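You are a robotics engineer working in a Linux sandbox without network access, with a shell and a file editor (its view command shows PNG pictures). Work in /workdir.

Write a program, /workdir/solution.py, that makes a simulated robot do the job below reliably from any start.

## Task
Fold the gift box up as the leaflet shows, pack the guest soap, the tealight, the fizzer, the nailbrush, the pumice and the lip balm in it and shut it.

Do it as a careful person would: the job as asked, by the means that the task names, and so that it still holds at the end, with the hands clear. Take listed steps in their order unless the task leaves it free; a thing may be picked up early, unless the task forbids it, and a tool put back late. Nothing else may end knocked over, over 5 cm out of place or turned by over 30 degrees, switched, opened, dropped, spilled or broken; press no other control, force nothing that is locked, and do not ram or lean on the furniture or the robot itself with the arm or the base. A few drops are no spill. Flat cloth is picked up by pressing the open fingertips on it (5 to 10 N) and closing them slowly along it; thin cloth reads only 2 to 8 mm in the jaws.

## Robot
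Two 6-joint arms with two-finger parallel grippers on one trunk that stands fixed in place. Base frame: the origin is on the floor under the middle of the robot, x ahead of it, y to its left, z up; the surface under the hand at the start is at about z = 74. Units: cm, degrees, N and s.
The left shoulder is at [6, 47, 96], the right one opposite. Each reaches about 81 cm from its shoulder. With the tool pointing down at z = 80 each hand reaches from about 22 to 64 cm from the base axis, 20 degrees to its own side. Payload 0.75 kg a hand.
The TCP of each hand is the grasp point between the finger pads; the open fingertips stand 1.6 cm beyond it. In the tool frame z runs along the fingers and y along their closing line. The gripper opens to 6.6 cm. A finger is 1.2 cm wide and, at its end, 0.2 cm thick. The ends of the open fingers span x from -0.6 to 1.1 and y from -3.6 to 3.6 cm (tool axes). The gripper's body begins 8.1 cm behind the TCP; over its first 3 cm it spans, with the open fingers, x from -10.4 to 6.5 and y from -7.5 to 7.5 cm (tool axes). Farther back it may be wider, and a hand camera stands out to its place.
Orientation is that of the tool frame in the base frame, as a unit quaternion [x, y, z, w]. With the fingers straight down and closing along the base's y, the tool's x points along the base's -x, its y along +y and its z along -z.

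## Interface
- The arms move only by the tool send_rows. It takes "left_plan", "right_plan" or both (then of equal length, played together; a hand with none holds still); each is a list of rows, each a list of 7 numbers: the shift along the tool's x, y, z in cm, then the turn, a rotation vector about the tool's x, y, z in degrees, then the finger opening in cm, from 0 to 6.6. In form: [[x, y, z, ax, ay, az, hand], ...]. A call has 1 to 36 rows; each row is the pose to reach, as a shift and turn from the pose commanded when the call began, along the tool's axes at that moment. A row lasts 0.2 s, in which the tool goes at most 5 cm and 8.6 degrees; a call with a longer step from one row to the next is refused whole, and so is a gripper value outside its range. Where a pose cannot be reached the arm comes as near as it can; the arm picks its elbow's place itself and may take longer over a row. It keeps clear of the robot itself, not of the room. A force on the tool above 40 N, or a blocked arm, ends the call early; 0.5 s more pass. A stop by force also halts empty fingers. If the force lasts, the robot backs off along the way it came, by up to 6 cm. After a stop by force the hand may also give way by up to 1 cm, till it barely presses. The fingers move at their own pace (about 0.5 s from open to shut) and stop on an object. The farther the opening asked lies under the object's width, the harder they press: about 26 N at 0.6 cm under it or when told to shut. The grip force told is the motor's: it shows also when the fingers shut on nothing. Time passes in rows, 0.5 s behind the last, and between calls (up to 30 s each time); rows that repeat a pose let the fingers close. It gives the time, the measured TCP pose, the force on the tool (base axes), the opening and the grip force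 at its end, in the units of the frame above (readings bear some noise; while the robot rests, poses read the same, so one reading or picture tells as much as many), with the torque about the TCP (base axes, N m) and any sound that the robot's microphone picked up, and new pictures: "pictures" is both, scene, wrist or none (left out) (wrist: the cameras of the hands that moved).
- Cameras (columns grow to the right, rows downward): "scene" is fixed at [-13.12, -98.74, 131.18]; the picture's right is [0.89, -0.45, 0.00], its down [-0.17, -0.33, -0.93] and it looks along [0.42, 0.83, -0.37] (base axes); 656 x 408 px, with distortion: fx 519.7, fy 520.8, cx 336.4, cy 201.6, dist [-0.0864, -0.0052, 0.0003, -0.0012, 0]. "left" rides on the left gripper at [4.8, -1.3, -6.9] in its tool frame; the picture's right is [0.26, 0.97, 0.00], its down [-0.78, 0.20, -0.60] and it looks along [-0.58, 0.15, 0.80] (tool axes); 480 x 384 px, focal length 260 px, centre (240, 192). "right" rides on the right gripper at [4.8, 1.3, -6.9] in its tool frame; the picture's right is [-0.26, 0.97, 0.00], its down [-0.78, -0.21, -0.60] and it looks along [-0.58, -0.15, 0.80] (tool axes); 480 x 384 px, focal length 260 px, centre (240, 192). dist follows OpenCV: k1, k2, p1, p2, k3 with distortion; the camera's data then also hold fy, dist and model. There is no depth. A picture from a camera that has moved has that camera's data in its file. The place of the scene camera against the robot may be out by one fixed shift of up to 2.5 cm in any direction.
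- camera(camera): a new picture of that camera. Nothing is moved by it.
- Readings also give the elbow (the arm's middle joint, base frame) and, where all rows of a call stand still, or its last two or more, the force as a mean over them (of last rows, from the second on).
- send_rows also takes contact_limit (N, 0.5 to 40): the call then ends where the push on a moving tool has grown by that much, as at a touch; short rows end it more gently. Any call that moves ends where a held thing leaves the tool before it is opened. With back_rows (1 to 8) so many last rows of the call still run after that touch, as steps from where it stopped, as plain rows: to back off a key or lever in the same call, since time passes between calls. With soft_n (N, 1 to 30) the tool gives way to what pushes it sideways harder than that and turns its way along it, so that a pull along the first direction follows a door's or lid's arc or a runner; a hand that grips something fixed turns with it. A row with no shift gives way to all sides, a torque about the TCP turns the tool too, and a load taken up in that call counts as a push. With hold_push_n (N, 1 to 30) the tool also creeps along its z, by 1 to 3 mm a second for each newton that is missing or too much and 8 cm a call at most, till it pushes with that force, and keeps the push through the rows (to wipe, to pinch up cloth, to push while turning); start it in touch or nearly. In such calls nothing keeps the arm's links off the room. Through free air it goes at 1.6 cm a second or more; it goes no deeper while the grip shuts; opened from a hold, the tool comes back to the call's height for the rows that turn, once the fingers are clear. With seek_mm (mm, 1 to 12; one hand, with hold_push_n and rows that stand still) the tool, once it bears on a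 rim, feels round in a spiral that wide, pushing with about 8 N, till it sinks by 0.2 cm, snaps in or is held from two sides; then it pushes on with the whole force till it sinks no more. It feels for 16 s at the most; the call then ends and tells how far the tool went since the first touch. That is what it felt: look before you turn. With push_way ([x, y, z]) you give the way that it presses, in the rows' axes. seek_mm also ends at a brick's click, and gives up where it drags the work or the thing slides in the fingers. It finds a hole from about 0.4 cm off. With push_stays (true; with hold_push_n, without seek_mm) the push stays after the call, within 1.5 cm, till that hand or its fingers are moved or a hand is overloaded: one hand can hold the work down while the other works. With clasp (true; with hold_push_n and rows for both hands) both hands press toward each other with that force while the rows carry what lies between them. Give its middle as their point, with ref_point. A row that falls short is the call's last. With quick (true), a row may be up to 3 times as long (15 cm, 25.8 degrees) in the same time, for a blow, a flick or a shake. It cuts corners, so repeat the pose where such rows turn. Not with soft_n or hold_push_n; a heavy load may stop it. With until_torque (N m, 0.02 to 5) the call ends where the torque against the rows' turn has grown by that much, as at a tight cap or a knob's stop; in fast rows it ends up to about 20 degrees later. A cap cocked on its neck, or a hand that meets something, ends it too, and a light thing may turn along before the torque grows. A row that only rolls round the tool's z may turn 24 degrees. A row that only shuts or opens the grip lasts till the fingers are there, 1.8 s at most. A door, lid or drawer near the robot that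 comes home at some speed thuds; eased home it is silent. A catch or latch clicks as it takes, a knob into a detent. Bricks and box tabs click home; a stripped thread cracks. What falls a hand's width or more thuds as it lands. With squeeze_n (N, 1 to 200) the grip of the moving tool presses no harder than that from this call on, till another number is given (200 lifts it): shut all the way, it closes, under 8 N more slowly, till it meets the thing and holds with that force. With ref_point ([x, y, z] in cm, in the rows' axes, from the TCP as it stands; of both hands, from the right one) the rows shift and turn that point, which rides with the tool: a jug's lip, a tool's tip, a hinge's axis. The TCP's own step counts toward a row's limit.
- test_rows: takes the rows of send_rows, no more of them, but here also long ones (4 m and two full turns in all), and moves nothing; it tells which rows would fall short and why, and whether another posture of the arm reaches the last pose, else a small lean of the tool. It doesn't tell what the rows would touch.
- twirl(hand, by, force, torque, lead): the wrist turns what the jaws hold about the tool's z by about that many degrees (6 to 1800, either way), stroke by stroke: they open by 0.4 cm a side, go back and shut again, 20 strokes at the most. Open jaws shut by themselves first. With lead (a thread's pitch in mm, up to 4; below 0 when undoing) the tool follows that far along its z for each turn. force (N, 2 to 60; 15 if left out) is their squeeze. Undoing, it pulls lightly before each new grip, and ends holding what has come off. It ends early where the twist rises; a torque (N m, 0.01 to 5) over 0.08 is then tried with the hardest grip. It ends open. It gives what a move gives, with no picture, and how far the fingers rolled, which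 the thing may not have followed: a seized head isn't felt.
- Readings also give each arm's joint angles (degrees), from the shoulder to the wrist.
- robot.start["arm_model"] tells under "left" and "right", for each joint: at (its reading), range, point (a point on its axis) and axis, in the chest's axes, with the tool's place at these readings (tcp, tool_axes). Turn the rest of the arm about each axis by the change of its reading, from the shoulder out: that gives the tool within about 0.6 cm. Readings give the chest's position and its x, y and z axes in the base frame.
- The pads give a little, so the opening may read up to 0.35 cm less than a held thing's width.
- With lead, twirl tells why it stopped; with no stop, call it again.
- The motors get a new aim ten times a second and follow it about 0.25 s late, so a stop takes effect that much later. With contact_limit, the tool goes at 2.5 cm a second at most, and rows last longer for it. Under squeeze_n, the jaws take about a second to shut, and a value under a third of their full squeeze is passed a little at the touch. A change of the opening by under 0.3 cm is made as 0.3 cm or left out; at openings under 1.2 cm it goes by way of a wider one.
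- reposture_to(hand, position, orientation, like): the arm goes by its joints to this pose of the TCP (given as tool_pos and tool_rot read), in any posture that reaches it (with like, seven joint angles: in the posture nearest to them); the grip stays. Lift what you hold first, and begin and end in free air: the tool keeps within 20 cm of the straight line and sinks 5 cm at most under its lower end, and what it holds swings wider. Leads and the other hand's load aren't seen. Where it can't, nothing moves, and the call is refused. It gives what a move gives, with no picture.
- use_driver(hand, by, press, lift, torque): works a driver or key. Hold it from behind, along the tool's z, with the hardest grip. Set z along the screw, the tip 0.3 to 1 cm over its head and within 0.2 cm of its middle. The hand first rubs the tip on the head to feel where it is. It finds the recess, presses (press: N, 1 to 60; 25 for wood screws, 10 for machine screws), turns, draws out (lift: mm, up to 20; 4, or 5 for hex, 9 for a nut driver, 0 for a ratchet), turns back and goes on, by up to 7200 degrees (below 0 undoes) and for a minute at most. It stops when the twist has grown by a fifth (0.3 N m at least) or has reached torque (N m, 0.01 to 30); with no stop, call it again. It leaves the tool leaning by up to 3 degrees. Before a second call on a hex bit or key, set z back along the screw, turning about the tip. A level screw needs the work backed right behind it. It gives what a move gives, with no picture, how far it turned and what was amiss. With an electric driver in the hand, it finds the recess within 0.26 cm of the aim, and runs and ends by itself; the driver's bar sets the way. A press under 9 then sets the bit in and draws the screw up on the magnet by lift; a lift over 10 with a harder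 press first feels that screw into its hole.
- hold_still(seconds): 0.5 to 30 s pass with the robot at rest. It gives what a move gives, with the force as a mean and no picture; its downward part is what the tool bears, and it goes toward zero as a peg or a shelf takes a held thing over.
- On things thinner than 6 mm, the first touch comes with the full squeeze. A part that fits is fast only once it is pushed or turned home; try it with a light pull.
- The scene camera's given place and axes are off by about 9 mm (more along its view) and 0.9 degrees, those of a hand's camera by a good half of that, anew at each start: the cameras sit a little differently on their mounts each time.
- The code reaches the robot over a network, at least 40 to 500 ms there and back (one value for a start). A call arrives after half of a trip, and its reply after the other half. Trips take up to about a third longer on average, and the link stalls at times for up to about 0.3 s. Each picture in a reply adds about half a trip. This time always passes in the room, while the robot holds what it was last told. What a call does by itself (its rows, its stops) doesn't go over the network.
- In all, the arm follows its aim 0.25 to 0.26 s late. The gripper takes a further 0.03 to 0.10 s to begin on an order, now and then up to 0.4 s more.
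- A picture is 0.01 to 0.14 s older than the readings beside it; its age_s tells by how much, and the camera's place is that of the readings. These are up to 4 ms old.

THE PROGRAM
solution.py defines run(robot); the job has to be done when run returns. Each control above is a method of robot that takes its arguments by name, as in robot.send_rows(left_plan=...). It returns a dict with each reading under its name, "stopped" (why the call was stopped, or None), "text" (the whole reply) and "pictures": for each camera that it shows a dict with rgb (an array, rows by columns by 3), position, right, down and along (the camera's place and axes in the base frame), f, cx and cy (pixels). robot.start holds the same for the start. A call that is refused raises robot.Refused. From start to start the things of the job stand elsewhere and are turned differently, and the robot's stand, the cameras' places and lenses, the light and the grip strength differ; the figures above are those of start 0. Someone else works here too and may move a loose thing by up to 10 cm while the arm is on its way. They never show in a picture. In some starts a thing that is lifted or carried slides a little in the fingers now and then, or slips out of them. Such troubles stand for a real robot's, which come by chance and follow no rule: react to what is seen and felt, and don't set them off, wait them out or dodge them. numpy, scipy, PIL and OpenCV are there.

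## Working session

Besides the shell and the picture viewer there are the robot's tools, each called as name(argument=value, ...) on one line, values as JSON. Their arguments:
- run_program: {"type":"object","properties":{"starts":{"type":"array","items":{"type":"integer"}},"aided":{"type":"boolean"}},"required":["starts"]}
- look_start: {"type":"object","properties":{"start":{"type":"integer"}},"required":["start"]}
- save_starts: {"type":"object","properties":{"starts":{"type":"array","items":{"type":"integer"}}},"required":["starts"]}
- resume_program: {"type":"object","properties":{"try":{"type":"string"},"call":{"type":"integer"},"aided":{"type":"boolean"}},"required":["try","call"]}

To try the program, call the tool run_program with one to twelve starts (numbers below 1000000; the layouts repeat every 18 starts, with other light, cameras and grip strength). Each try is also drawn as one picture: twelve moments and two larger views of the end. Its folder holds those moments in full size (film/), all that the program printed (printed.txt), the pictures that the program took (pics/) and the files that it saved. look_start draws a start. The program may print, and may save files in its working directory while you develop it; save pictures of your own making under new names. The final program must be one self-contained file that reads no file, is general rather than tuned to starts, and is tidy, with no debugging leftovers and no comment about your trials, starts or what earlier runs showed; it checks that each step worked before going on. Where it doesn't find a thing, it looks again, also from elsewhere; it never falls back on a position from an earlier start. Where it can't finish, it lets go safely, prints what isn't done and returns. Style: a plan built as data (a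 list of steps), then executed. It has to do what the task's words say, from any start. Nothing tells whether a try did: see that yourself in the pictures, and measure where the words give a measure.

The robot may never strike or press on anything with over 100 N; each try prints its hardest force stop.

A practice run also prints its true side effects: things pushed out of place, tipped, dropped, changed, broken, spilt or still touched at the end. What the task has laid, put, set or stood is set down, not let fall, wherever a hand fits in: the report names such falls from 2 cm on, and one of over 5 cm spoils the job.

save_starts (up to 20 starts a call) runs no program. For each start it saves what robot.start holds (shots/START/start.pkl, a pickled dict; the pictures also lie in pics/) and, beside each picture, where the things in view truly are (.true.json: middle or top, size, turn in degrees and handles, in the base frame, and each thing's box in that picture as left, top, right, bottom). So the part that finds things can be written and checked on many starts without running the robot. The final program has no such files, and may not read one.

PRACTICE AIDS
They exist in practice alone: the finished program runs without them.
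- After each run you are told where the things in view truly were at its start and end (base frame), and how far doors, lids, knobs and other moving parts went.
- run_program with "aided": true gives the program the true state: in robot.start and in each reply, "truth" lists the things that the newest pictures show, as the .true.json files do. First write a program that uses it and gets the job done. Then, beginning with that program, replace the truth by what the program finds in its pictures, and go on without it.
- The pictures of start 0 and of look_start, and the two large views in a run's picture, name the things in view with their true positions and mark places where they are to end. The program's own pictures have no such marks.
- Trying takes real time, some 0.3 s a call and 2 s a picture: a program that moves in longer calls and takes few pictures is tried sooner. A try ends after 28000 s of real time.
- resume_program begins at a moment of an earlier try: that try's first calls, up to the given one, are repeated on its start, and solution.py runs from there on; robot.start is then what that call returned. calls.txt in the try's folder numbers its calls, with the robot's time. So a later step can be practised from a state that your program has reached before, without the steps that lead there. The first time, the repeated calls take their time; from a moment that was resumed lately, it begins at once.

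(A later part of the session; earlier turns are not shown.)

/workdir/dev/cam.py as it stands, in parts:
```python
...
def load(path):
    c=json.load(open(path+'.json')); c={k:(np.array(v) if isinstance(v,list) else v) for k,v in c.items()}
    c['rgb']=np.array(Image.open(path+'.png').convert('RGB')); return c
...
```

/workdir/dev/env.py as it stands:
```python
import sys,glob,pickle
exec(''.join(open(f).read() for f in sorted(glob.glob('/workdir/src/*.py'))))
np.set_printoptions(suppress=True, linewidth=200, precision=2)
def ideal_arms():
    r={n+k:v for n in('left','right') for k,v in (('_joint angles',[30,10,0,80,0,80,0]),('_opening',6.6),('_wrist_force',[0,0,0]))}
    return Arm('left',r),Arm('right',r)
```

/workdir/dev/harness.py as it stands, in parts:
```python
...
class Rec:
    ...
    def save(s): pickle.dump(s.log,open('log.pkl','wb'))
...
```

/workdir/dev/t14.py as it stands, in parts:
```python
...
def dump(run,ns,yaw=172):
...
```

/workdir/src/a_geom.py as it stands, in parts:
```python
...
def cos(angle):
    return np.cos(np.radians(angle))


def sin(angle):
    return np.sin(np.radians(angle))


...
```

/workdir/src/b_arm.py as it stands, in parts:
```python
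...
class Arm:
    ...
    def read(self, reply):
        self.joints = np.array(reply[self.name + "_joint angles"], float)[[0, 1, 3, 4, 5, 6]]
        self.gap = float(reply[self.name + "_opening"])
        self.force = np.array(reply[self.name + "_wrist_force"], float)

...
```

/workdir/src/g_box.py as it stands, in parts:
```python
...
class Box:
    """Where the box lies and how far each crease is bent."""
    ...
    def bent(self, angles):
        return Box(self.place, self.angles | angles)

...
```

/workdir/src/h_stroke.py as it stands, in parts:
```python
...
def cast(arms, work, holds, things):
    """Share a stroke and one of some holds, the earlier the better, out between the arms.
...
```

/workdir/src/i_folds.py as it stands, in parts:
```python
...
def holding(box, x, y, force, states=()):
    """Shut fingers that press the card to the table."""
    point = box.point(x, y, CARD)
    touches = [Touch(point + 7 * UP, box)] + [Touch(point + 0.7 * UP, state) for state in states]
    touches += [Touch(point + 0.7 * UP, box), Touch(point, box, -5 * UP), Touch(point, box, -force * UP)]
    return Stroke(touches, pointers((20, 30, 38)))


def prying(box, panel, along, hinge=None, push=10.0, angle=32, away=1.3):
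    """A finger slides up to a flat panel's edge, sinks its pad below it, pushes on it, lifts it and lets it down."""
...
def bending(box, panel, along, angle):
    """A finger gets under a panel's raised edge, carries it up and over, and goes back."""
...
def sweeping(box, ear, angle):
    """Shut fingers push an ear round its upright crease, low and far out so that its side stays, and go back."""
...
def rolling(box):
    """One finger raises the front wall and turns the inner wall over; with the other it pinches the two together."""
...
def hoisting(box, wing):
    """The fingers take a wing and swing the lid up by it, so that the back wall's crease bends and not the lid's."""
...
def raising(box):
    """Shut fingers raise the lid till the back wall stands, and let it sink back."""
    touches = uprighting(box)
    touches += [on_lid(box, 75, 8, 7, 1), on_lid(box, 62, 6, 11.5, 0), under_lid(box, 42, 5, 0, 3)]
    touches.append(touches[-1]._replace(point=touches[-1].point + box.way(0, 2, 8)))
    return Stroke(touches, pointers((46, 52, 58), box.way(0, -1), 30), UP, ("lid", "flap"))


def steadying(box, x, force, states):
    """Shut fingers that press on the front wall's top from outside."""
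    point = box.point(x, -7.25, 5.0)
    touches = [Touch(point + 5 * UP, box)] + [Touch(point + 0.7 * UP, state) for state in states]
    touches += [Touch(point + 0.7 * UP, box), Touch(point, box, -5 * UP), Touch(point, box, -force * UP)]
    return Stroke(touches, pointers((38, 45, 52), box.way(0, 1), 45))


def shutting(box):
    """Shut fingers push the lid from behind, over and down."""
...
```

View /workdir/v/a.png

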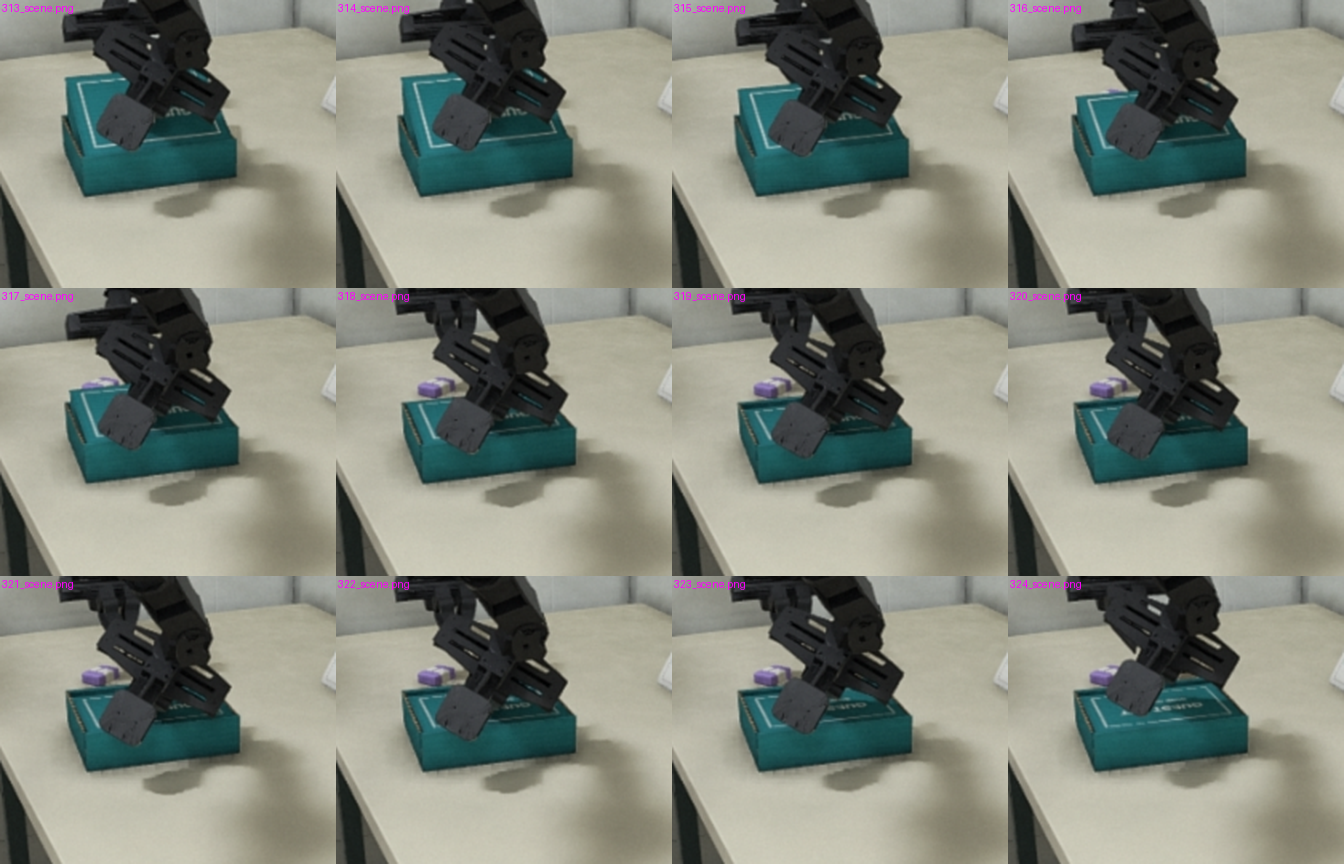

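```bash
cd /workdir; cat src/d_view.py src/e_blank.py src/f_survey.py; cat dev/layouts.py; cat exp/e25.py exp/e26.py; ls v
```

```text
# ---------------------------------------------------------------- pictures

class View:
    """A picture with its camera, and which of its pixels are card and which are robot."""

    def __init__(self, picture, arm=None):
        self.arm = arm
        self.rgb = np.asarray(picture["rgb"])
        self.focal = vec(picture["f"], picture.get("fy", picture["f"]))
        self.centre = vec(picture["cx"], picture["cy"])
        self.dist = picture.get("dist")
        if arm is None:
            self.camera = (np.array(picture["position"], float),
                           np.column_stack([picture[k] for k in ("right", "down", "along")]))
        else:
            self.joints, self.gap = arm.joints.copy(), arm.gap
            self.camera = arm.camera(self.joints)
        colour = self.rgb.astype(np.float32)
        self.chroma = (colour[..., 1] + colour[..., 2]) / 2 - colour[..., 0]
        self.value = colour.max(2)
        self.card = self.chroma > 0.25 * (self.value + 8)
        dark = cv2.morphologyEx(((self.value < 78) & ~self.card).astype(np.uint8), cv2.MORPH_OPEN, np.ones((7, 7)))
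        self.hidden = cv2.dilate(dark, np.ones((7, 7))) > 0

    def project(self, points, camera=None):
        place, axes = camera or self.camera
        local = (points - place) @ axes
        flat = local[..., :2] / np.maximum(local[..., 2:], 1e-2)
        if self.dist is not None:
            r2 = np.minimum(np.sum(flat ** 2, -1, keepdims=True), 1.5)
            flat = flat * (1 + self.dist[0] * r2 + self.dist[1] * r2 ** 2)
        return self.centre + self.focal * flat

    def lookup(self, image, pixels, outside=0.0):
        return map_coordinates(image.astype(np.float32), [pixels[..., 1] - 0.5, pixels[..., 0] - 0.5],
                               order=1, cval=outside)

    def across(self, points, outward, along, camera=None):
        """The pixels of edge points and the picture's directions square to the edge and out of it."""
        pixels = self.project(points, camera)
        tangent = self.project(points + 0.02 * along, camera) - pixels
        normal = np.column_stack([tangent[:, 1], -tangent[:, 0]])
        normal /= np.linalg.norm(normal, axis=1, keepdims=True) + 1e-9
        side = np.sum(normal * (self.project(points + 0.02 * outward, camera) - pixels), 1)
        return pixels, normal * np.where(side < 0, -1, 1)[:, None]

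    def card_edges(self, pixels, normals, window):
        """Where the card ends along each normal, nearest to the pixel: which were found, and their offsets."""
        steps = np.arange(-window - 3, window + 3.01, 0.5)
        ray = pixels[:, None] + normals[:, None] * steps[None, :, None]
        card = self.lookup(self.card, ray) >= 0.5
        free = self.lookup(self.hidden, ray, 1.0) < 0.1
        edge = card[:, 6:-7] & ~card[:, 7:-6] & card[:, :-13] & ~card[:, 12:-1] & free[:, 12:-1] & free[:, 7:-6]
        nearest = np.where(edge, np.abs(steps[6:-7]), 1e3).argmin(1)
        profile = np.take_along_axis(self.lookup(self.chroma, ray), nearest[:, None] + np.arange(13), 1)
        share = np.clip(profile / np.maximum(profile[:, :2].mean(1, keepdims=True), 1), 0, 1)
        return edge.any(1), steps[nearest] - 0.25 + 0.5 * share.sum(1)


# ---------------------------------------------------------------- the flat blank and the calibration

CARD = 0.3
# Half the outline in the box's own axes: x across the box, y toward the lid.
OUTLINE = [[(0, -17.4), (3.2, -17.4)], [(3.4, -17.7), (6.4, -17.7)], [(6.6, -17.4), (8.64, -17.4), (8.82, -12.11)],
           [(9.35, -12.99), (12.8, -12.99), (13.7, -11.0), (13.7, -7.07)], [(13.89, -7.07), (13.89, 7.07)],
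           [(13.7, 7.07), (13.7, 10.4), (12.7, 12.35), (9.35, 12.35)],
           [(9.6, 12.87), (10.68, 13.72), (11.65, 15.03), (12.6, 16.85), (12.62, 23.62), (8.72, 25.22)],
           [(8.2, 25.9), (7.12, 29.8), (0, 29.8)]]
GRID_CORNER = vec(-10, -75)
GRID_SIZE = 130, 150


def outline_samples():
    """Points on the blank's outline, with the ways out of it and along it."""
    samples = []
    for chain in OUTLINE:
        for a, b in zip(np.array(chain), np.array(chain[1:])):
            length = np.linalg.norm(b - a)
            t = (b - a) / length
            for s in np.linspace(0.25, length - 0.25, max(2, int(length / 0.5))):
                for m in (1, -1):
                    samples.append([(m * (a[0] + t[0] * s), a[1] + t[1] * s, CARD), (m * t[1], -t[0], 0),
                                    (m * t[0], t[1], 0)])
    return np.array(samples).transpose(1, 0, 2)


def finger_samples():
    """Points on the outline of the open fingers, from the fingertips, with the ways out of it and along it."""
    samples = []
    for m in (1, -1):
        for a, b, out, count in (((0.87, 3.56, 1.6), (1.63, 5.04, -2), (1, 0, 0.3), 12),
                                 ((-0.07, 3.27, 1.6), (0.87, 3.27, 1.6), (0, -1, 0), 6),
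                                 ((-1.68, 3.71, -3), (-0.07, 3.27, 1.6), (0, -1, 0), 12)):
            a, b, out = (np.array(v) * (1, m, 1) for v in (a, b, out))
            samples += [(a + (b - a) * t - TIP, out, b - a) for t in np.linspace(0.15, 0.85, count)]
    return np.array(samples).transpose(1, 0, 2)


BLANK_EDGE = outline_samples()
FINGER_EDGE = finger_samples()


def on_table(place, points):
    """Points of the box's axes in the base frame; place is its x, y and turn."""
    return points @ rot_z(place[2]).T + (place[0], place[1], TABLE)


def card_map(view):
    """The table from above, a cell a centimetre: 1 where the view shows card, -1 where it shows none."""
    x, y = np.meshgrid(*(np.arange(n) for n in GRID_SIZE), indexing="ij")
    pixels = view.project(np.dstack([x + GRID_CORNER[0], y + GRID_CORNER[1], np.full(x.shape, TABLE)]))
    return view.lookup(np.where(view.card, 1.0, np.where(view.hidden, 0.0, -1.0)), pixels)


def match_blank(evidence, near, shift, spin):
    """The blank's place that best covers the card in a map, within a shift and a spin of another."""
    half = np.concatenate(OUTLINE)
    polygon = np.concatenate([half, half[::-1] * (-1, 1)])
    best = -np.inf, None
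    for angle in near[2] + np.arange(-spin, spin + 0.1, 3):
        mask = np.zeros((65, 65), np.uint8)
        corners = (polygon @ rot_z(angle)[:2, :2].T + 32)[:, ::-1]
        cv2.fillPoly(mask, [np.round(corners * 16).astype(np.int32)], 255, cv2.LINE_AA, 4)
        score = cv2.matchTemplate(evidence, cv2.erode(mask, np.ones((2, 2))) / np.float32(255), cv2.TM_CCORR)
        x, y = np.meshgrid(*(np.arange(n) + 31.5 + c for n, c in zip(score.shape, GRID_CORNER)), indexing="ij")
        away = np.hypot(x - near[0], y - near[1]) / shift
        score = np.where(away > 1, -np.inf, score - 4 * away ** 2 - 4 * ((angle - near[2]) / spin) ** 2)
        k = np.unravel_index(score.argmax(), score.shape)
        if score[k] > best[0]:
            best = score[k], vec(x[k], y[k], wrap(angle))
    return best


def trace_blank(view, place):
    """Fit the blank's outline to one picture. Gives the share of it that fits and the edge points found."""
    points, outward, along = BLANK_EDGE
    origin = rot_z(place[2]).T @ (view.camera[0] - (place[0], place[1], TABLE)), rot_z(place[2]).T @ view.camera[1]
    pivot = origin[0] + origin[1][:, 2] * origin[0][2] / max(-origin[1][2, 2], 0.5)

    def camera(x):
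        return pivot + turn(x[3:]) @ (origin[0] - pivot) + x[:3], turn(x[3:]) @ origin[1]

    x = np.zeros(6)
    for window in (30, 22, 15, 10, 6, 4, 3):
        pixels, normals = view.across(points, outward, along, camera(x))
        found, offset = view.card_edges(pixels, normals, window)
        if found.sum() < 20:
            return 0.0, None
        target = (pixels + normals * offset[:, None])[found]

        def miss(values):
            return np.sum((view.project(points[found], camera(values)) - target) * normals[found], 1)

        x, _ = solve(miss, x, 0, vec(2, 2, 1.5, 5, 5, 5), 2.0, window / 5)
    good = np.abs(miss(x)) < 1.0
    in_sight = np.all([view.lookup(view.hidden, pixels + k * normals, 1.0) < 0.1 for k in (-4, 4)], 0)
    return good.sum() / max(in_sight.sum(), 40), (points[found][good], target[good], normals[found][good])


def trace_fingers(views):
    """The edge points of the open fingers in an arm's pictures, or None."""
    view, arm = views[0], views[0].arm
    green = np.mean([v.rgb[..., 1] for v in views], 0)
    points, outward, along = FINGER_EDGE
    place, axes = arm.mount()
    best = 0, None
    for guess in [vec(0, 0, 0)] + [vec(x, y, 0) for x in (-0.6, 0.6) for y in (-0.5, 0.5)]:
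        x = guess
        for window in (40, 30, 20, 10, 6, 4):
            pixels, normals = view.across(points, outward, along, (place + x, axes))
            steps = np.arange(-window, window + 0.01, 0.5)
            level = view.lookup(green, pixels[:, None] + normals[:, None] * steps[None, :, None], 50.0)
            rise = (level[:, 4:] - level[:, :-4]) * (level[:, :-4] < 90)
            peak = np.clip(rise.argmax(1), 2, rise.shape[1] - 3)
            weight = np.maximum(np.take_along_axis(rise, peak[:, None] + np.arange(-2, 3), 1), 1e-3)
            target = pixels + normals * (steps[peak + 2] + weight @ np.arange(-1, 1.1, 0.5) / weight.sum(1))[:, None]
            found = weight.max(1) > 20

            def miss(values):
                return np.sum((view.project(points, (place + values, axes)) - target) * normals, 1) * found

            x, _ = solve(miss, x, 0, vec(0.6, 0.6, 0.6), 1.0, window / 6)
        good = found & (np.abs(miss(x)) < 1.0)
        if good.sum() > best[0]:
            best = good.sum(), (points[good], target[good], normals[good])
    return best[1] if best[0] > 0.6 * len(points) else None


def adjust(arms, place, traced, fingers):
    """Fit both arms' calibration and the blank's place to all traced pictures. Gives the place and each miss."""
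    size = len(CALIBRATION_SPREAD)

    def misses(x):
        own = dict(zip(arms, x[3:].reshape(-1, size)))
        parts = [np.sum((view.project(on_table(x, points), view.arm.camera(view.joints, own[view.arm])) - target)
                        * normals, 1) for view, (points, target, normals) in traced]
        return parts + [2 * np.sum((view.project(points, view.arm.mount(own[view.arm])) - target) * normals, 1)
                        for view, (points, target, normals) in fingers]

    x = np.concatenate([place] + [arm.calibration for arm in arms])
    mean = np.concatenate([place, np.zeros(size * len(arms))])
    spread = np.concatenate([vec(10, 10, 20)] + [CALIBRATION_SPREAD] * len(arms))
    for reach in (40, 10, 3):
        x, _ = solve(lambda values: np.concatenate(misses(values)), x, mean, spread, 4.0, reach, 2)
    for arm, values in zip(arms, x[3:].reshape(-1, size)):
        arm.calibration = values
    return x[:3], [float(np.sqrt(np.mean(part ** 2))) for part in misses(x)[:len(traced)]]


def survey_postures(arm, place, count):
    """Well spread postures, on the arm's own side, from which its camera sees much of the blank's outline."""
    rng = np.random.default_rng(0)
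    middle = on_table(place, vec(0, 6, 0))
    tries = 1500
    tips = middle + rng.uniform((-14, 8, 9), (6, 22, 22), (tries, 3)) * (1, -arm.sign, 1)
    rots = np.array([leaning(arm.sign * a, b, c) for a, b, c in rng.uniform((-10, 0, -180), (130, 55, 180), (tries, 3))])
    q, margin = arm.reach(tips, rots)
    corners = tips[:, None] + HAND_CORNERS @ rots.transpose(0, 2, 1)
    fit = ((margin > 8) & (np.abs(q[:, 3]) < 70) & (corners[..., 2].min(1) > TABLE + 7) & (corners[..., 0].min(1) > 21)
           & (corners[..., 0].max(1) < 54) & ((-arm.sign * (corners[..., 1] - middle[1])).min(1) > 5))
    outline = on_table(place, BLANK_EDGE[0])
    useful = []
    for joints in q[fit]:
        position, axes = arm.camera(joints)
        local = (outline - position) @ axes
        u, v = (local[:, :2] / np.maximum(local[:, 2:], 1e-2)).T
        seen = (np.abs(u) < 0.85) & (v > -0.68) & (v < np.where(np.abs(u) < 0.25, 0.6, -0.25)) & (local[:, 2] < 42)
        useful.append(seen.sum())
    q = q[fit][np.argsort(useful)[::-1][:max(fit.sum() // 3, 3 * count)]]
    chosen = [q[0]]
    while len(chosen) < count:
        apart = np.linalg.norm((q[:, None] - np.array(chosen)) / vec(12, 12, 20, 18, 14, 70), axis=2).min(1)
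        chosen.append(q[apart.argmax()])
    return sorted(chosen, key=lambda joints: joints[5])


def survey(hands):
    """Find the flat blank and calibrate both arms and their cameras on it. Gives the blank's place."""
    start = hands.robot.start["pictures"]
    evidence = sum(card_map(view) for view in [View(start["scene"])] + [View(start[a.name], a) for a in hands.arms])
    places = [match_blank(evidence, vec(42, 0, angle), 30, 60)[1] for angle in (0, 180)]
    postures = {arm: survey_postures(arm, places[0], 7) for arm in hands.arms}
    for arm in hands.arms:
        hands.anchor(arm)
    views = []
    for k in range(7):
        hands.play({arm: hands.swing(arm, postures[arm][k], WIDE_OPEN) for arm in hands.arms}, 2, pictures="wrist")
        views += [hands.view(arm) for arm in hands.arms]
    maps = [card_map(view) for view in views]
    options = []
    for place in places:
        traces = [trace_blank(view, match_blank(m, place, 9, 15)[1]) for view, m in zip(views, maps)]
        options.append((sum(share for share, _ in traces), place, traces))
        print('survey', place, np.round([share for share, _ in traces], 2))
    _, place, traces = max(options, key=lambda option: option[0])
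    traced = [(view, edge) for view, (share, edge) in zip(views, traces) if share > 0.6]
    fingers = [(views[k], trace_fingers(views[k::2])) for k in (0, 1)]
    place, misses = adjust(hands.arms, place, traced, [f for f in fingers if f[1] is not None])
    print('adjusted', place, np.round(misses, 2))
    for arm in hands.arms:
        print(arm.name, arm.calibration.round(2))
    return place

exec(open('/workdir/dev/env.py').read())
import json
from PIL import Image
S=3.0; ims=[]; ALL={}
for k in range(18):
    st=pickle.load(open(f'shots/{k}/start.pkl','rb'))
    T={}
    for c in ('scene','left','right'):
        j=json.load(open(f'shots/{k}/pics/000_{c}.true.json')); j=j['things'] if 'things' in j else j
        for t in j: T[t['name']]=t
    ALL[k]=T
    v=View(st['pictures']['scene'])
    X,Y=np.meshgrid(np.arange(85,10,-1/S),np.arange(60,-60,-1/S),indexing='ij')
    uv=v.project(np.dstack([X,Y,0*X+74])).astype(np.float32)-0.5
    im=cv2.remap(v.rgb,uv[...,0],uv[...,1],cv2.INTER_LINEAR).copy()
    P=lambda p:(int((60-p[1])*S),int((85-p[0])*S))
    for x in range(20,81,10): cv2.line(im,P((x,60)),P((x,-60)),(255,255,255),1)
    cv2.line(im,P((10,0)),P((85,0)),(255,255,255),1)
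    b=T['gift box']; half=np.concatenate(OUTLINE); poly=np.concatenate([half,half[::-1]*(-1,1)])
    pts=on_table((b['centre'][0],b['centre'][1],b['yaw']),np.c_[poly,0*poly[:,0]])
    cv2.polylines(im,[np.array([P(p) for p in pts])],True,(255,0,0),1)
    for n,t in T.items():
        if not n.startswith('gift') and 'centre' in t: cv2.circle(im,P(t['centre']),int(2.5*S),(255,0,255),2)
    cv2.putText(im,str(k),(5,20),0,0.7,(255,255,0),2); ims.append(im)
pickle.dump(ALL,open('dev/layouts.pkl','wb'))
ims+= [0*ims[0]]*2
Image.fromarray(np.vstack([np.hstack(ims[r*4:r*4+4]) for r in range(5)])).save('v/a.png')
def run(robot):
    rec,hands,st=begin(robot); b=bench_of(rec,hands,st); arm=hands.left; T=st['T']
    try:
        w=rolling(b.box)
        snap(rec,hands,''); retruth(rec,b)
        def at(z,op,f=0): return Touch(b.box.point(0,-7.15+op/2,z),b.box,-f*UP,opening=op)
        e=at(0.4,0.01); b.run(arm,w,T,[e],3,3,pictures='scene'); tell(rec,b,arm,w,T,e,'shut %.2f'%arm.gap)
        b.run(arm,w,T,[at(0.4,1.6),at(2.2,1.6)],5,2,pictures='scene'); print(rec.news())
        e=at(2.2,0.01); b.run(arm,w,T,[e],3,5,pictures='scene',squeeze_n=10); tell(rec,b,arm,w,T,e,'shut %.2f %.0f N'%(arm.gap,hands.reply['left_finger_force']))
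        for f in (8,14,20,26):
            e=at(2.0,0.01,f)
            b.run(arm,w,T,[e],3,2,pictures='scene'); tell(rec,b,arm,w,T,e,'press %d %.2f'%(f,arm.gap))
        b.run(arm,w,T,[at(1.6,0.01),at(1.6,2.4),at(1.6,2.4),at(7,2.4)],5,3,pictures='scene',squeeze_n=200); print('up',rec.news())
        b.box.angles.update({'front wall':90,'wall top':90,'inner wall':90})
        p=b.box.point(0,-6.85,5.1)
        b.run(arm,w,T,[Touch(p+2*UP,b.box)],5,3)
        for f in (8,16,26):
            e=Touch(p,b.box,-f*UP)
            b.run(arm,w,T,[e],3,2,pictures='scene'); tell(rec,b,arm,w,T,e,'top %d'%f)
        b.run(arm,w,T,[Touch(p+4*UP,b.box)],5,3,pictures='both'); print('up',rec.news())
        keep(rec,b,'pressed',T=T)
    finally: rec.save()
def run(robot):
    rec,hands,st=begin(robot); b=bench_of(rec,hands,st)
    try:
        b.park(hands.left)
        b.drag(vec(4.3,13.5,0)); snap(rec,hands,'dragged'); truth_place(rec,b); learn(rec,b,'right back ear','left back ear')
        for p in ('right back ear','left back ear'):
            w=sweeping(b.box,p,155); t=w.touches; sx=1 if 'right' in p else -1
            arm,T=b.prepare(w,[holding(b.box,-sx*x,-y,15) for x,y in ((2,2),(4,3),(0,3))])
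            b.run(arm,w,T,t[1:10],8,3,pictures='scene'); tell(rec,b,arm,w,T,t[9],'end')
            b.run(arm,w,T,t[10:13],8,pictures='scene'); print(' free',rec.news())
            b.run(arm,w,T,t[13:],6,pictures='scene'); print(' pushed',rec.news())
            learn(rec,b,p,PANELS[p][0]); retruth(rec,b)
        keep(rec,b,'backears')
        for s,sx in (('right',1),('left',-1)):
            lidpart(rec,b,s+' wing',-1.5,[(-sx*a,y) for a,y in ((3,17),(3,14),(0,13))],168)
            keep(rec,b,s+'wing')
        lidpart(rec,b,'flap',0,[(0,15),(0,13.5)],168)
        keep(rec,b,'flap')
    finally: rec.save()
a.png
b.png
calib.pkl
calib2.pkl
scenes0.png
scenes1.png
```

```bash
cd /workdir; python dev/layouts.py; python - <<'E'
import pickle
A=pickle.load(open('dev/layouts.pkl','rb'))
import numpy as np
for k,T in A.items():
    b=T['gift box']; c=np.array(b['centre'][:2]); a=np.radians(b['yaw']); R=np.array([[np.cos(a),-np.sin(a)],[np.sin(a),np.cos(a)]])
    print(k,b['centre'][:2],b['yaw'],' '.join('%s(%.0f,%.0f)'%(n[:3],*t['centre'][:2]) for n,t in T.items() if not n.startswith('gift') and 'centre' in t))
E
```

```text
0 [42.5, 11.0] 179.0 gue(32,40) tea(50,47) fiz(41,34) nai(55,-31) pum(65,-19) lip(37,-28)
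1 [49.9, -15.3] 14.0 gue(50,25) tea(46,35) fiz(36,26) nai(56,-50) pum(34,-40) lip(57,-40)
2 [44.0, -4.9] 172.0 gue(44,30) tea(44,20) fiz(56,31) nai(61,-27) pum(54,-47) lip(44,-40)
3 [42.8, 4.8] 164.0 gue(37,38) tea(36,30) fiz(47,39) nai(60,-46) pum(46,-41) lip(38,-33)
4 [48.7, -5.1] -174.0 gue(63,22) tea(67,15) fiz(44,26) nai(59,-47) pum(43,-41) lip(50,-43)
5 [35.9, 0.7] -166.0 gue(32,25) tea(42,27) fiz(55,26) nai(63,-43) pum(54,-32) lip(30,-33)
6 [43.5, -3.2] 159.0 gue(43,35) tea(37,26) fiz(47,24) nai(53,-27) lip(26,-36)
7 [42.9, -10.2] -169.0 gue(48,34) tea(28,14) fiz(54,22) nai(58,-49) pum(35,-51) lip(28,-30)
8 [37.6, 5.9] 166.0 gue(28,31) tea(36,30) fiz(48,29) nai(30,-31) pum(45,-37) lip(54,-44)
9 [44.5, -4.4] 3.0 gue(66,21) tea(26,22) fiz(30,36) nai(49,-42) pum(47,-35) lip(57,-35)
10 [33.7, -1.3] -160.0 gue(29,24) tea(40,23) fiz(46,22) nai(34,-38) pum(53,-34) lip(45,-44)
11 [40.6, -0.1] -154.0 gue(36,24) tea(48,30) fiz(37,36) nai(41,-44) pum(48,-38) lip(36,-31)
12 [43.9, 0.7] 27.0 gue(60,28) tea(48,33) fiz(40,37) nai(48,-35) pum(34,-40) lip(36,-30)
13 [47.9, 3.4] 160.0 gue(40,26) tea(43,32) fiz(59,23) nai(66,-45) pum(68,-20) lip(66,-36)
14 [45.6, 9.4] 164.0 gue(55,50) tea(59,28) fiz(45,35) nai(54,-44) pum(74,-30) lip(37,-36)
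15 [39.7, 0.5] 155.0 gue(38,30) tea(34,37) fiz(48,36) nai(35,-38) pum(48,-30) lip(61,-39)
16 [42.5, -7.0] -145.0 gue(44,22) tea(35,26) fiz(51,32) nai(47,-40) pum(62,-37) lip(41,-50)
17 [41.2, 0.0] 38.0 gue(31,37) tea(46,26) fiz(51,34) nai(38,-30) pum(50,-46) lip(48,-30)
```

View /workdir/v/a.png

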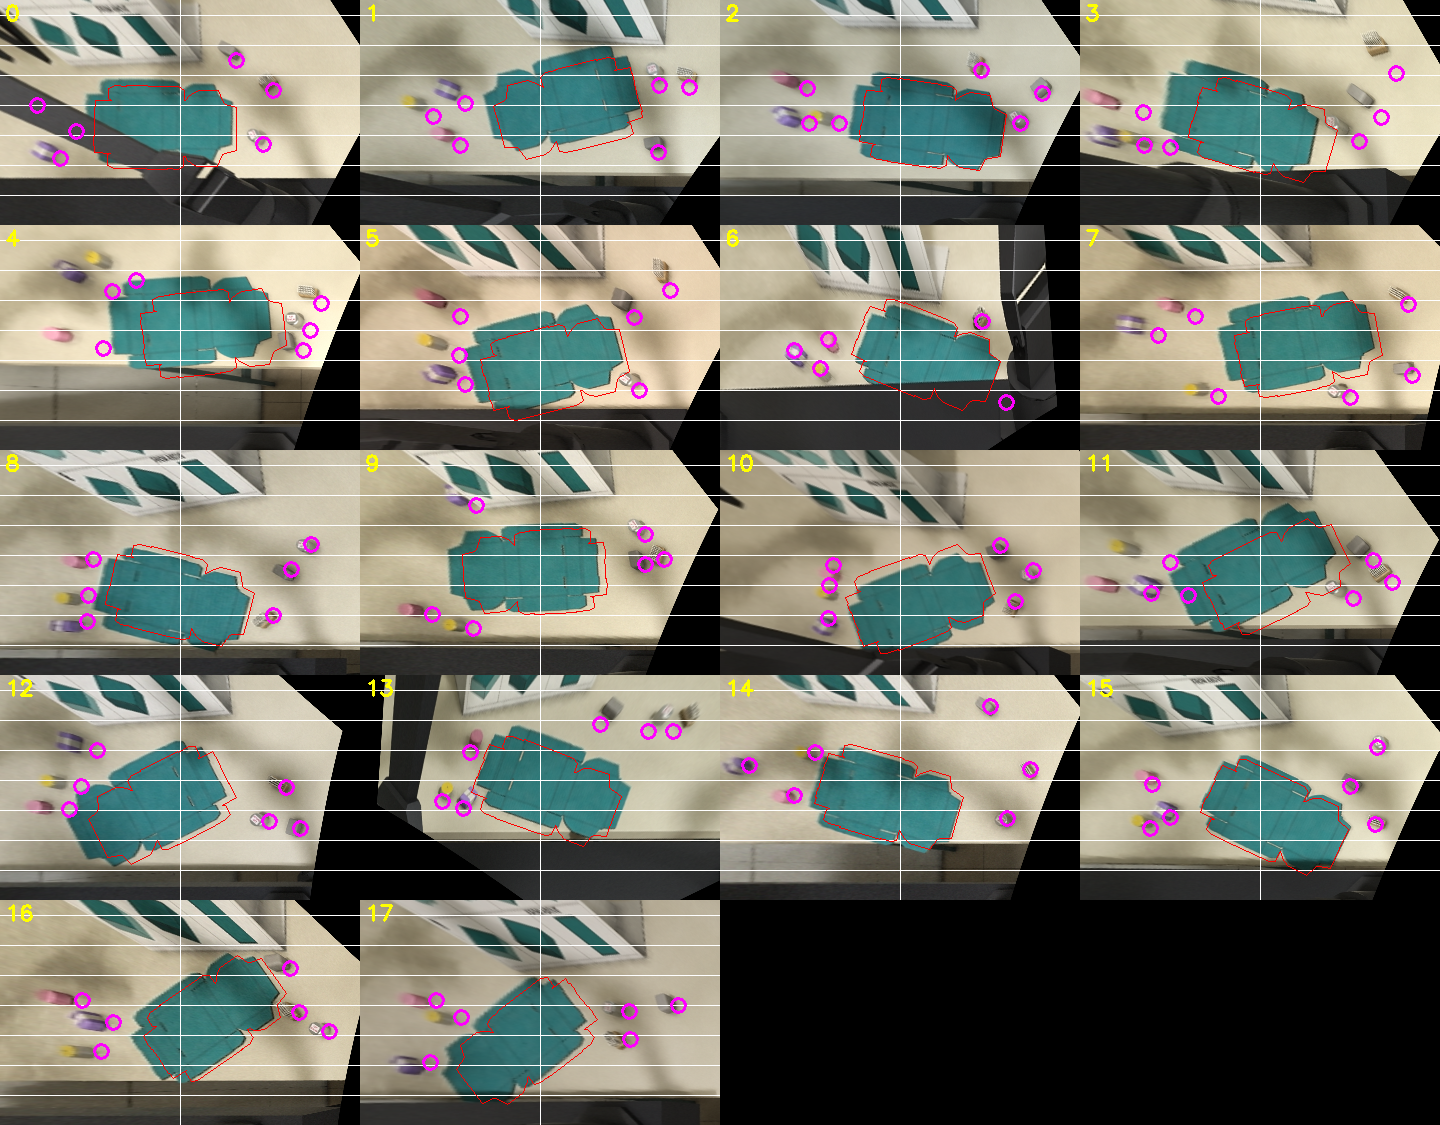

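```bash
cd /workdir; grep -h "side(rec\|ear(rec\|drag(" exp/e1[5-9].py exp/e2*.py | cut -c1-200 | tail -14; cat dev/t14.py dev/t20.py; cat runs/037_start2/printed.txt | cut -c1-220 | tail -22; cat runs/038_start2/printed.txt | cut -c1-220 | tail -24
```

```text
def side(rec,b,p,along,hold_at):
        side(rec,b,'right side',-2,(-1,2))
        b.drag(vec(-4,-2,0)); snap(rec,hands,'dragged'); truth_place(rec,b)
        side(rec,b,'left side',2,(2,-2))
        side(rec,b,'right side',0,[(-3,0),(-6,0)])
        b.drag(vec(-4.5,-2,0)); snap(rec,hands,'dragged'); truth_place(rec,b)
        side(rec,b,'left side',0,[(3,0),(5,0)])
        ear(rec,b,'right front ear',150); retruth(rec,b)
        ear(rec,b,'left front ear',155); retruth(rec,b)
        b.drag(vec(-4,-2,0)); snap(rec,hands,'dragged'); truth_place(rec,b); learn(rec,b,'right side')
        ear(rec,b,'right front ear',152); retruth(rec,b); b.park(hands.left)
        b.drag(vec(-3.5,1,0)); snap(rec,hands,'dragged'); truth_place(rec,b)
        ear(rec,b,'left front ear',157); retruth(rec,b)
        b.drag(vec(4.3,13.5,0)); snap(rec,hands,'dragged'); truth_place(rec,b); learn(rec,b,'right back ear','left back ear')
exec(open('/workdir/dev/env.py').read())
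def dump(run,ns,yaw=172):
    log=pickle.load(open(f'runs/{run}/log.pkl','rb')); arms={a.name:a for a in ideal_arms()}
    for e in log:
        if e['n'] not in ns or e['call']=='camera': continue
        s='%d'%e['n']
        for nm,a in arms.items():
            a.read(e['reply']); a.calibration=e['arms'][nm]['cal']; p,R=a.pose(); aim=e['arms'][nm]['aim']
            f=np.linalg.lstsq(a.give(a.joints)[:3],(aim-a.joints)[:3],rcond=None)[0]
            s+=' | %s %s dq %s dr %s F %s'%(nm[0],p.round(2),(aim-a.joints).round(1),e['arms'][nm]['drag'][:3].round(0),(-a.force).round(0))
        t={x['name']:x for x in e['reply'].get('truth',[])}
        print(s.replace('  ',' ').replace('[ ','['),(t.get('gift box',{}).get('centre')[:2],t['gift box']['yaw']) if e['pics'] and 'gift box' in t else '')
dump(sys.argv[1],range(int(sys.argv[2]),int(sys.argv[3])+1))
exec(open('/workdir/dev/env.py').read())
import time
arms=ideal_arms()
ang={'front wall':90,'wall top':90,'inner wall':90,'left side':90,'right side':90,'left front ear':90,'right front ear':90,'left back ear':-34,'right back ear':-34}
for x,y in ((41.5,4),(41.5,8),(43,4),(43,8),(45,6)):
    box=Box((x,y,175),ang); out=[]; t0=time.time()
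    for s,sx in (('right',1),('left',-1)):
        r=cast(arms,sweeping(box,s+' back ear',155),[holding(box,-sx*a,-b,15) for a,b in ((2,2),(4,3),(0,3))],[]); out.append('%.2f%s'%(r[0],r[1].name[0] if r[1] else '-'))
        box=box.bent({s+' back ear':86})
    for s,sx in (('right',1),('left',-1)):
        p=s+' wing'; w=prying(box,p,-1.5); w2=bending(box.bent({p:12}),p,-1.5,168)
        hs=[holding(box,-sx*a,b,20) for a,b in ((3,17),(3,14),(0,13))]
        r=cast(arms,w._replace(touches=w.touches+w2.touches),hs,[]); out.append('%.2f%s%s'%(r[0],r[1].name[0] if r[1] else '-',[h is r[4] for h in hs].index(True) if r[1] else ''))
        box=box.bent({p:95})
    p='flap'; w=prying(box,p,0); w2=bending(box.bent({p:12}),p,0,168)
    hs=[holding(box,0,b,20) for b in (15,13.5)]
    r=cast(arms,w._replace(touches=w.touches+w2.touches),hs,[]); out.append('%.2f%s%s'%(r[0],r[1].name[0] if r[1] else '-',[h is r[4] for h in hs].index(True) if r[1] else ''))
    print(x,y,out,'%.0f s'%(time.time()-t0))
 free True LS=13
 held LBE=-55 LFE=-55 LS=154
 free LBE=-33 LFE=-33 LS=89 box= [40.1, -7.1, 74.1] 174.0 tilt 0
checkpoint sides call 55 t 134.2
cast 0.59 left hold 0 lean 30
end 62 miss [ 0.74  0.44 -0.09] F [  7. -10.   3.] | RFE=159 RS=81 box= [40.1, -7.0, 74.1] 174.0 tilt 0
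 free RFE=85
 pushed RS=90
Traceback (most recent call last):
  File "solution.py", line 1196, in run
    ear(rec,b,'left front ear',155); retruth(rec,b)
    ~~~^^^^^^^^^^^^^^^^^^^^^^^^^^^^
  File "solution.py", line 1166, in ear
    arm,T=b.prepare(w,[holding(b.box,-sx*x,-sy*y,15) for x,y in ((2,2),(4,4),(0,5))])
          ~~~~~~~~~^^^^^^^^^^^^^^^^^^^^^^^^^^^^^^^^^^^^^^^^^^^^^^^^^^^^^^^^^^^^^^^^^^
  File "solution.py", line 1055, in prepare
    raise Failed("no way was found for the hands")
<run_path>.Failed: no way was found for the hands
 free LFE=84
 pushed LS=90 box= [37.3, -6.1, 74.1] 176.0 tilt 0
checkpoint ears call 76 t 200.7
cast 0.75 left hold 0 lean 5
 83 BW=0 FW=0 IW=-0 LFE=84 LS=90 RBE=-35 RFE=86 RS=90 WT=-0 box [37.4, -6.1, 74.1] 176.0 tilt 0
 depth 0.28 edge out -0.05 up -0.01 sig 0.1 lift 86 miss [1.5  1.67 0.45] F [-1. -0. -5.] | FW=3 IW=-1 WT=-2 box= [37.4, -6.1, 74.1] 176.0 tilt 0
 free False 
 depth 0.23 edge out -0.10 up 0.21 sig 3.4 lift 90 miss [0.45 0.61 0.32] F [-0. -6. -6.] | FW=27 IW=10 WT=11
 free True FW=8 IW=0 LS=89 WT=-0
checkpoint pried call 91 t 248.1
cast 0.33 left hold 0 lean 5
 98 BW=0 FW=8 IW=0 LBE=-33 LFE=84 LS=89 RFE=86 RS=90 WT=-0 box [37.5, -6.0, 74.1] 176.0 tilt 0
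roll gap 0.00/0.00 100 miss [ 0.32  0.25 -0.05] F [  7. -10.   2.] | FW=77 IW=6 LFE=88 LS=87 RFE=89 RS=89 WT=7 box= [37.5, -6.0, 74.1] 175.0 tilt 0
roll gap 5.20/5.23 101 miss [0.67 0.66 0.94] F [ 11. -14.  19.] | FW=91 IW=-1 LFE=104 LS=86 RFE=104 RS=88 WT=11
roll gap 5.92/5.93 102 miss [ 0.38 -0.61 -1.37] F [ 8. -9.  2.] | FW=56 LFE=85 RFE=86 WT=6
roll gap 4.47/4.44 103 miss [ 0.4  -0.55 -1.28] F [  7. -16.   2.] | FW=78 LFE=88 LS=85 RFE=88
roll gap 3.74/3.64 104 miss [ 0.42 -0.27 -0.82] F [ 10. -18.   4.] | FW=86 LFE=89 RFE=89
roll gap 2.74/2.64 105 miss [ 0.32 -0.09 -0.3 ] F [-10.  12.  -0.] | FW=90 LFE=90 RFE=90
roll gap 1.94/1.83 106 miss [ 0.26 -0.07 -0.  ] F [-10.  11.  -0.] | 
roll gap 0.97/0.96 107 miss [ 0.12 -0.02  0.08] F [-11.  10.  -3.] | box= [37.5, -6.1, 74.1] 175.0 tilt 0
checkpoint pinched call 107 t 290.8
shut gap 0.20 108 miss [ 0.08 -0.41  0.02] F [ 14. -20.   7.] | IW=-2 WT=4
opened FW=77 IW=2 RFE=88 WT=7 box= [37.6, -6.1, 74.1] 175.0 tilt 0
up FW=81 LFE=88 RFE=89 WT=8
```

```bash
cd /workdir; cat runs/044_start2/printed.txt | cut -c1-200 | head -70; cat runs/039_start2/printed.txt runs/040_start2/printed.txt| cut -c1-200 | head -40
```

```text
dragged 124 BW=0 FW=89 IW=85 LBE=-33 LS=90 RBE=-35 RS=90 WT=94 box [42.1, 6.8, 74.1] 171.0 tilt 0
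  place [ 42.49   7.15 175.6 ] -> [ 42.6    6.85 171.6 ]
cast 0.65 right hold 0 lean 45
end 131 miss [ 0.66 -0.28  0.05] F [ 3. 10.  4.] | FW=89 IW=85 LBE=-33 LS=90 RBE=172 RS=90 WT=94 box= [42.0, 6.6, 74.1] 171.0 tilt 0
 free 
 pushed RBE=93
cast 0.31 right hold 0 lean 38
end 140 miss [-0.36  0.26  0.2 ] F [10.  9.  4.] | LBE=172 box= [42.0, 6.5, 74.1] 171.0 tilt 0
 free LBE=92
 pushed LS=92
checkpoint backears call 142 t 400.4
cast 0.16 right hold 1 lean 16
 149 BW=-0 LBE=92 LLW=0 LS=92 lid=0 LF=0 RBE=93 RLW=0 RS=90 box [42.0, 6.4, 74.2] 171.0 tilt 0
 depth -0.13 edge out 1.34 up 0.09 sig None lift 152 miss [-2.59  0.88  0.41] F [ 0.  0. -6.] | box= [42.1, 6.4, 74.2] 171.0 tilt 0
 free False 
 depth -0.12 edge out 1.45 up 0.06 sig None lift 156 miss [-2.7   0.8   0.46] F [ 1.  0. -6.] | 
 free False 
 depth 0.11 edge out 0.18 up -0.01 sig None lift 160 miss [ 0.28  0.4  -0.35] F [14.  1. -6.] | RLW=27 box= [42.0, 6.3, 74.2] 172.0 tilt 0
 free True RLW=9
 held RLW=172 box= [42.1, 6.3, 74.2] 172.0 tilt 0
 free RLW=96
checkpoint rightwing call 170 t 472.7
cast 0.36 right hold 1 lean 45
 177 BW=-0 LBE=92 LLW=0 lid=0 LF=0 RBE=93 RLW=96 RS=90 box [42.1, 6.3, 74.2] 172.0 tilt 0
 depth 0.13 edge out -0.23 up -0.02 sig None lift 180 miss [ 3.22 -2.54 -0.34] F [-9. -4. -6.] | LLW=7 box= [42.1, 6.2, 74.2] 172.0 tilt 0
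 free False 
 depth 0.08 edge out -0.24 up 0.08 sig None lift 184 miss [ 0.42 -0.41 -0.24] F [-16.  -3.  -6.] | LLW=38
 free True LLW=16
 held LLW=172 box= [42.3, 6.1, 74.2] 171.0 tilt 0
 free LLW=97
checkpoint leftwing call 194 t 535.7
cast 0.32 right hold 0 lean 30
 201 BW=-0 LBE=92 LLW=97 lid=0 LF=0 RBE=93 RLW=96 RS=90 box [42.2, 6.0, 74.1] 171.0 tilt 0
 depth 0.15 edge out 0.05 up -0.02 sig None lift 204 miss [ 1.09 -1.86  0.77] F [-1.  0. -5.] | LF=12 box= [42.2, 6.0, 74.2] 171.0 tilt 0
 free False 
 depth 0.20 edge out -0.05 up -0.02 sig None lift 208 miss [ 0.48 -0.94  0.25] F [-5.  2. -9.] | LF=53
 free True LF=25
 held LF=172
 free LF=96
checkpoint flap call 218 t 596.5
cast 0.34 left hold 0 lean 5
 98 BW=0 FW=8 IW=0 LFE=84 LS=89 RFE=86 RS=90 WT=-0 box [37.4, -6.0, 74.1] 176.0 tilt 0
checkpoint rollstart call 98 t 267.1
roll gap 4.51/4.50 99 miss [0.07 0.12 0.13] F [  6. -10.   4.] | FW=73 IW=7 LFE=88 LS=87 RFE=88 RS=89 WT=8 box= [37.5, -6.1, 74.1] 175.0 tilt 0
roll gap 4.45/4.42 100 miss [ 0.56  0.02 -0.66] F [  6. -12.   3.] | FW=91 IW=12 LFE=90 RFE=90 WT=22
roll gap 5.21/5.28 101 miss [ 0.6  -0.07 -0.75] F [  8. -13.   5.] | LFE=91 WT=45
roll gap 5.88/5.83 102 miss [ 0.46 -0.15 -0.75] F [  7. -10.   5.] | LFE=93 RFE=91 WT=66
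roll gap 5.28/5.27 103 miss [ 0.43 -0.23 -0.82] F [  9. -10.   5.] | IW=11 LS=89 RFE=90 WT=89
roll gap 4.34/4.26 104 miss [ 0.37  0.01 -0.62] F [  8. -14.   5.] | FW=90 IW=18 LBE=-33 LFE=90 LS=90 RS=90 WT=98
  !! 105 stopped in row 3 (left hand): the held thing left the tool; the commanded pose is now the measured one []
roll gap 3.65/3.57 105 miss [ 0.32 -0.13 -0.28] F [-2.  4.  2.] | IW=34
roll gap 2.79/2.64 106 miss [0.21 0.17 0.5 ] F [-4.  0.  4.] | IW=43 box= [37.5, -6.2, 74.1] 175.0 tilt 0
roll gap 2.05/1.83 107 miss [0.24 0.29 0.84] F [-8.  7. -4.] | IW=55
roll gap 1.85/0.96 108 miss [0.15 0.6  1.11] F [-11.  13.  -5.] | IW=60 WT=97
checkpoint pinched call 108 t 292.1
shut gap 1.83 109 miss [0.16 0.58 1.1 ] F [ 11. -12.   1.] | RBE=-35 box= [37.6, -6.2, 74.1] 175.0 tilt 0
opened FW=88 IW=50 WT=95 box= [37.6, -6.3, 74.1] 175.0 tilt 0
up FW=52 IW=32 LFE=87 RFE=87 WT=56
roll gap 5.04/5.00 100 miss [ 0.46 -0.22 -0.83] F [ 8. -9.  6.] | FW=90 IW=12 LFE=93 LS=89 RFE=90 RS=89 WT=89 box= [37.5, -6.1, 74.1] 175.0 tilt 0
roll gap 4.19/4.12 101 miss [ 0.39  0.01 -0.44] F [  7. -16.   5.] | FW=91 IW=16 LFE=92 LS=90 RS=90 WT=98
roll gap 4.10/4.01 102 miss [0.38 0.01 0.16] F [ 12. -24.  10.] | FW=90 IW=26 LFE=90
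roll gap 3.58/3.58 103 miss [ 0.21 -0.06  0.6 ] F [ 1. -6. 14.] | IW=38 LBE=-33
roll gap 3.43/3.30 104 miss [0.16 0.05 0.01] F [-4.  3. 12.] | IW=48
roll gap 2.78/2.50 105 miss [ 0.16  0.06 -0.03] F [-10.  12.  -1.] | IW=58 WT=97
roll gap 2.24/1.80 106 miss [0.19 0.17 0.04] F [-6.  6. -5.] | FW=89 IW=74 WT=88
roll gap 1.51/1.20 107 miss [0.14 0.11 0.04] F [-6.  7. -6.] | IW=99 WT=73
checkpoint pinched call 107 t 293.5
shut gap 0.83 21 N 108 miss [ 0.12 -0.1   0.04] F [-9. 10. -3.] | FW=90 IW=109 WT=71
shut gap 0.83 22 N 109 miss [ 0.11 -0.09  0.09] F [-8.  9. -3.] | 
shut gap 0.83 21 N 110 miss [ 0.17 -0.16  0.09] F [ -7.   5. -13.] | box= [37.4, -6.0, 74.1] 176.0 tilt 0
shut gap 0.85 21 N 111 miss [ 0.51 -0.24  0.08] F [ -9.  10. -15.] | box= [37.3, -5.9, 74.2] 176.0 tilt 0
shut gap 0.85 22 N 112 miss [ 0.47 -0.29  0.03] F [ 10. -16.   8.] | box= [37.3, -5.9, 74.1] 176.0 tilt 0
opened IW=108 WT=70
up 
checkpoint rolled call 114 t 307.5
```

```bash
cd /workdir; cat > dev/t21.py <<'E'
import os
os.environ['OMP_NUM_THREADS']=os.environ['OPENBLAS_NUM_THREADS']='1'
exec(open('/workdir/dev/env.py').read())
import time,itertools
from multiprocessing import Pool
arms=ideal_arms()
def steps(place):
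    box=Box(place); S={}
    def pb(p,along,angle):
        w=prying(box,p,along); w2=bending(box.bent({p:12}),p,along,angle); return w._replace(touches=w.touches+w2.touches)
    for s,sx in (('right',1),('left',-1)):
        S[s[0]+'S']=pb(s+' side',0,155),[holding(box,-sx*a,0,24) for a in (3,6)]
        box=box.bent({s+' side':90,s+' front ear':-33,s+' back ear':-33})
    for s,sx in (('right',1),('left',-1)):
        S[s[0]+'FE']=sweeping(box,s+' front ear',155),[holding(box,-sx*x,y,15) for x,y in ((2,2),(4,4),(0,5))]
        box=box.bent({s+' front ear':86})
    S['pry']=prying(box,'inner wall',0,'front wall',8),[holding(box,0,y,20) for y in (4,6)]
    box=box.bent({'front wall':8})
    S['roll']=rolling(box),[holding(box,0,y,22) for y in (1,3,5)]
    box=box.bent({'front wall':90,'wall top':90,'inner wall':90})
    for s,sx in (('right',1),('left',-1)):
        S[s[0]+'BE']=sweeping(box,s+' back ear',155),[holding(box,-sx*a,-b,15) for a,b in ((2,2),(4,3),(0,3))]
        box=box.bent({s+' back ear':92})
    for s,sx in (('right',1),('left',-1)):
        S[s[0]+'W']=pb(s+' wing',-1.5,168),[holding(box,-sx*a,b,22) for a,b in ((3,17),(3,14),(0,13))]
        box=box.bent({s+' wing':96})
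    S['flap']=pb('flap',0,118),[holding(box,0,b,22) for b in (15,13.5)]
    box=box.bent({'flap':70})
    S['hoist']=hoisting(box,'right wing'),[holding(box,0,y,18) for y in (0,-2,2)]
    box=box.bent({'back wall':23})
    S['raise']=raising(box),[holding(box,0,y,18) for y in (0,-2,2)]
    box=box.bent({'back wall':42,'lid':10}); w=shutting(box)
    S['shut']=w,[steadying(box,0,18,[s.box for s in w.touches[-9:-6]])]
    return S
def f(place):
    return place,{k:(lambda r:(r[0],r[1].name[0] if r[1] else '-'))(cast(arms,w,h,[])) for k,(w,h) in steps(place).items()}
if __name__=='__main__':
    P=list(itertools.product(range(34,50,2),(-10,-5,0,5,10),(150,165,180,195,210)))
    with Pool(2) as p: R=dict(p.map(f,P,4))
    pickle.dump(R,open('/workdir/dev/feas.pkl','wb'))
E
cat > dev/t22.py <<'E'
import pickle,sys
R=pickle.load(open('/workdir/dev/feas.pkl','rb'))
xs,ys,ws=[sorted({k[i] for k in R}) for i in range(3)]
print('cols: yaw',ws,'within: y',ys)
for s in (sys.argv[1:] or next(iter(R.values()))):
    print(s)
    for x in xs:
        print(' %d '%x+' | '.join(''.join((lambda v:'.' if v[0]<=0.02 else str(min(9,int(v[0]*10))))(R[x,y,w][s]) for y in ys) for w in ws))
E
time python dev/t21.py && python dev/t22.py > /tmp/maps.txt; python - <<'E'
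L=open('/tmp/maps.txt').read().split('\n'); print(L[0]); L=L[1:]
B=[L[i:i+9] for i in range(0,len(L)-1,9)]
for i in range(0,len(B),3):
    for r in range(9): print('    '.join(b[r].ljust(41) for b in B[i:i+3]))
E
```

```text
Still running in the background as job /tmp/bash_jobs.1000/e99ae4d9f9de (pid 6010).
```

```bash
cd /workdir; python - <<'E'
import json,glob
from PIL import Image,ImageDraw
names=['guest soap','tealight','fizzer','nailbrush','pumice','lip balm']; rows={n:[] for n in names}
for k in range(18):
    for c in ('left','right'):
        j=json.load(open(f'shots/{k}/pics/000_{c}.true.json')); j=j['things'] if 'things' in j else j
        im=Image.open(f'shots/{k}/pics/000_{c}.png').convert('RGB')
        for t in j:
            if t['name'] in rows:
                key=[v for kk,v in t.items() if 'box' in kk or 'pix' in kk][0]; l,tp,r,b=key
                if l>2 and tp>2 and r<478 and b<382:
                    cx,cy=(l+r)/2,(tp+b)/2; x=im.crop((int(cx-45),int(cy-45),int(cx+45),int(cy+45))).resize((135,135),Image.LANCZOS); ImageDraw.Draw(x).text((2,2),f'{k}{c[0]}',fill=(255,0,0)); rows[t['name']].append(x)
print({n:len(v) for n,v in rows.items()}); print(t)
W=Image.new('RGB',(1350,810))
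for i,n in enumerate(names):
    for k,x in enumerate(rows[n][:10]): W.paste(x,(135*k,135*i))
W.save('v/a.png')
E
```

```text
Traceback (most recent call last):
  File "<stdin>", line 10, in <module>
IndexError: list index out of range
```

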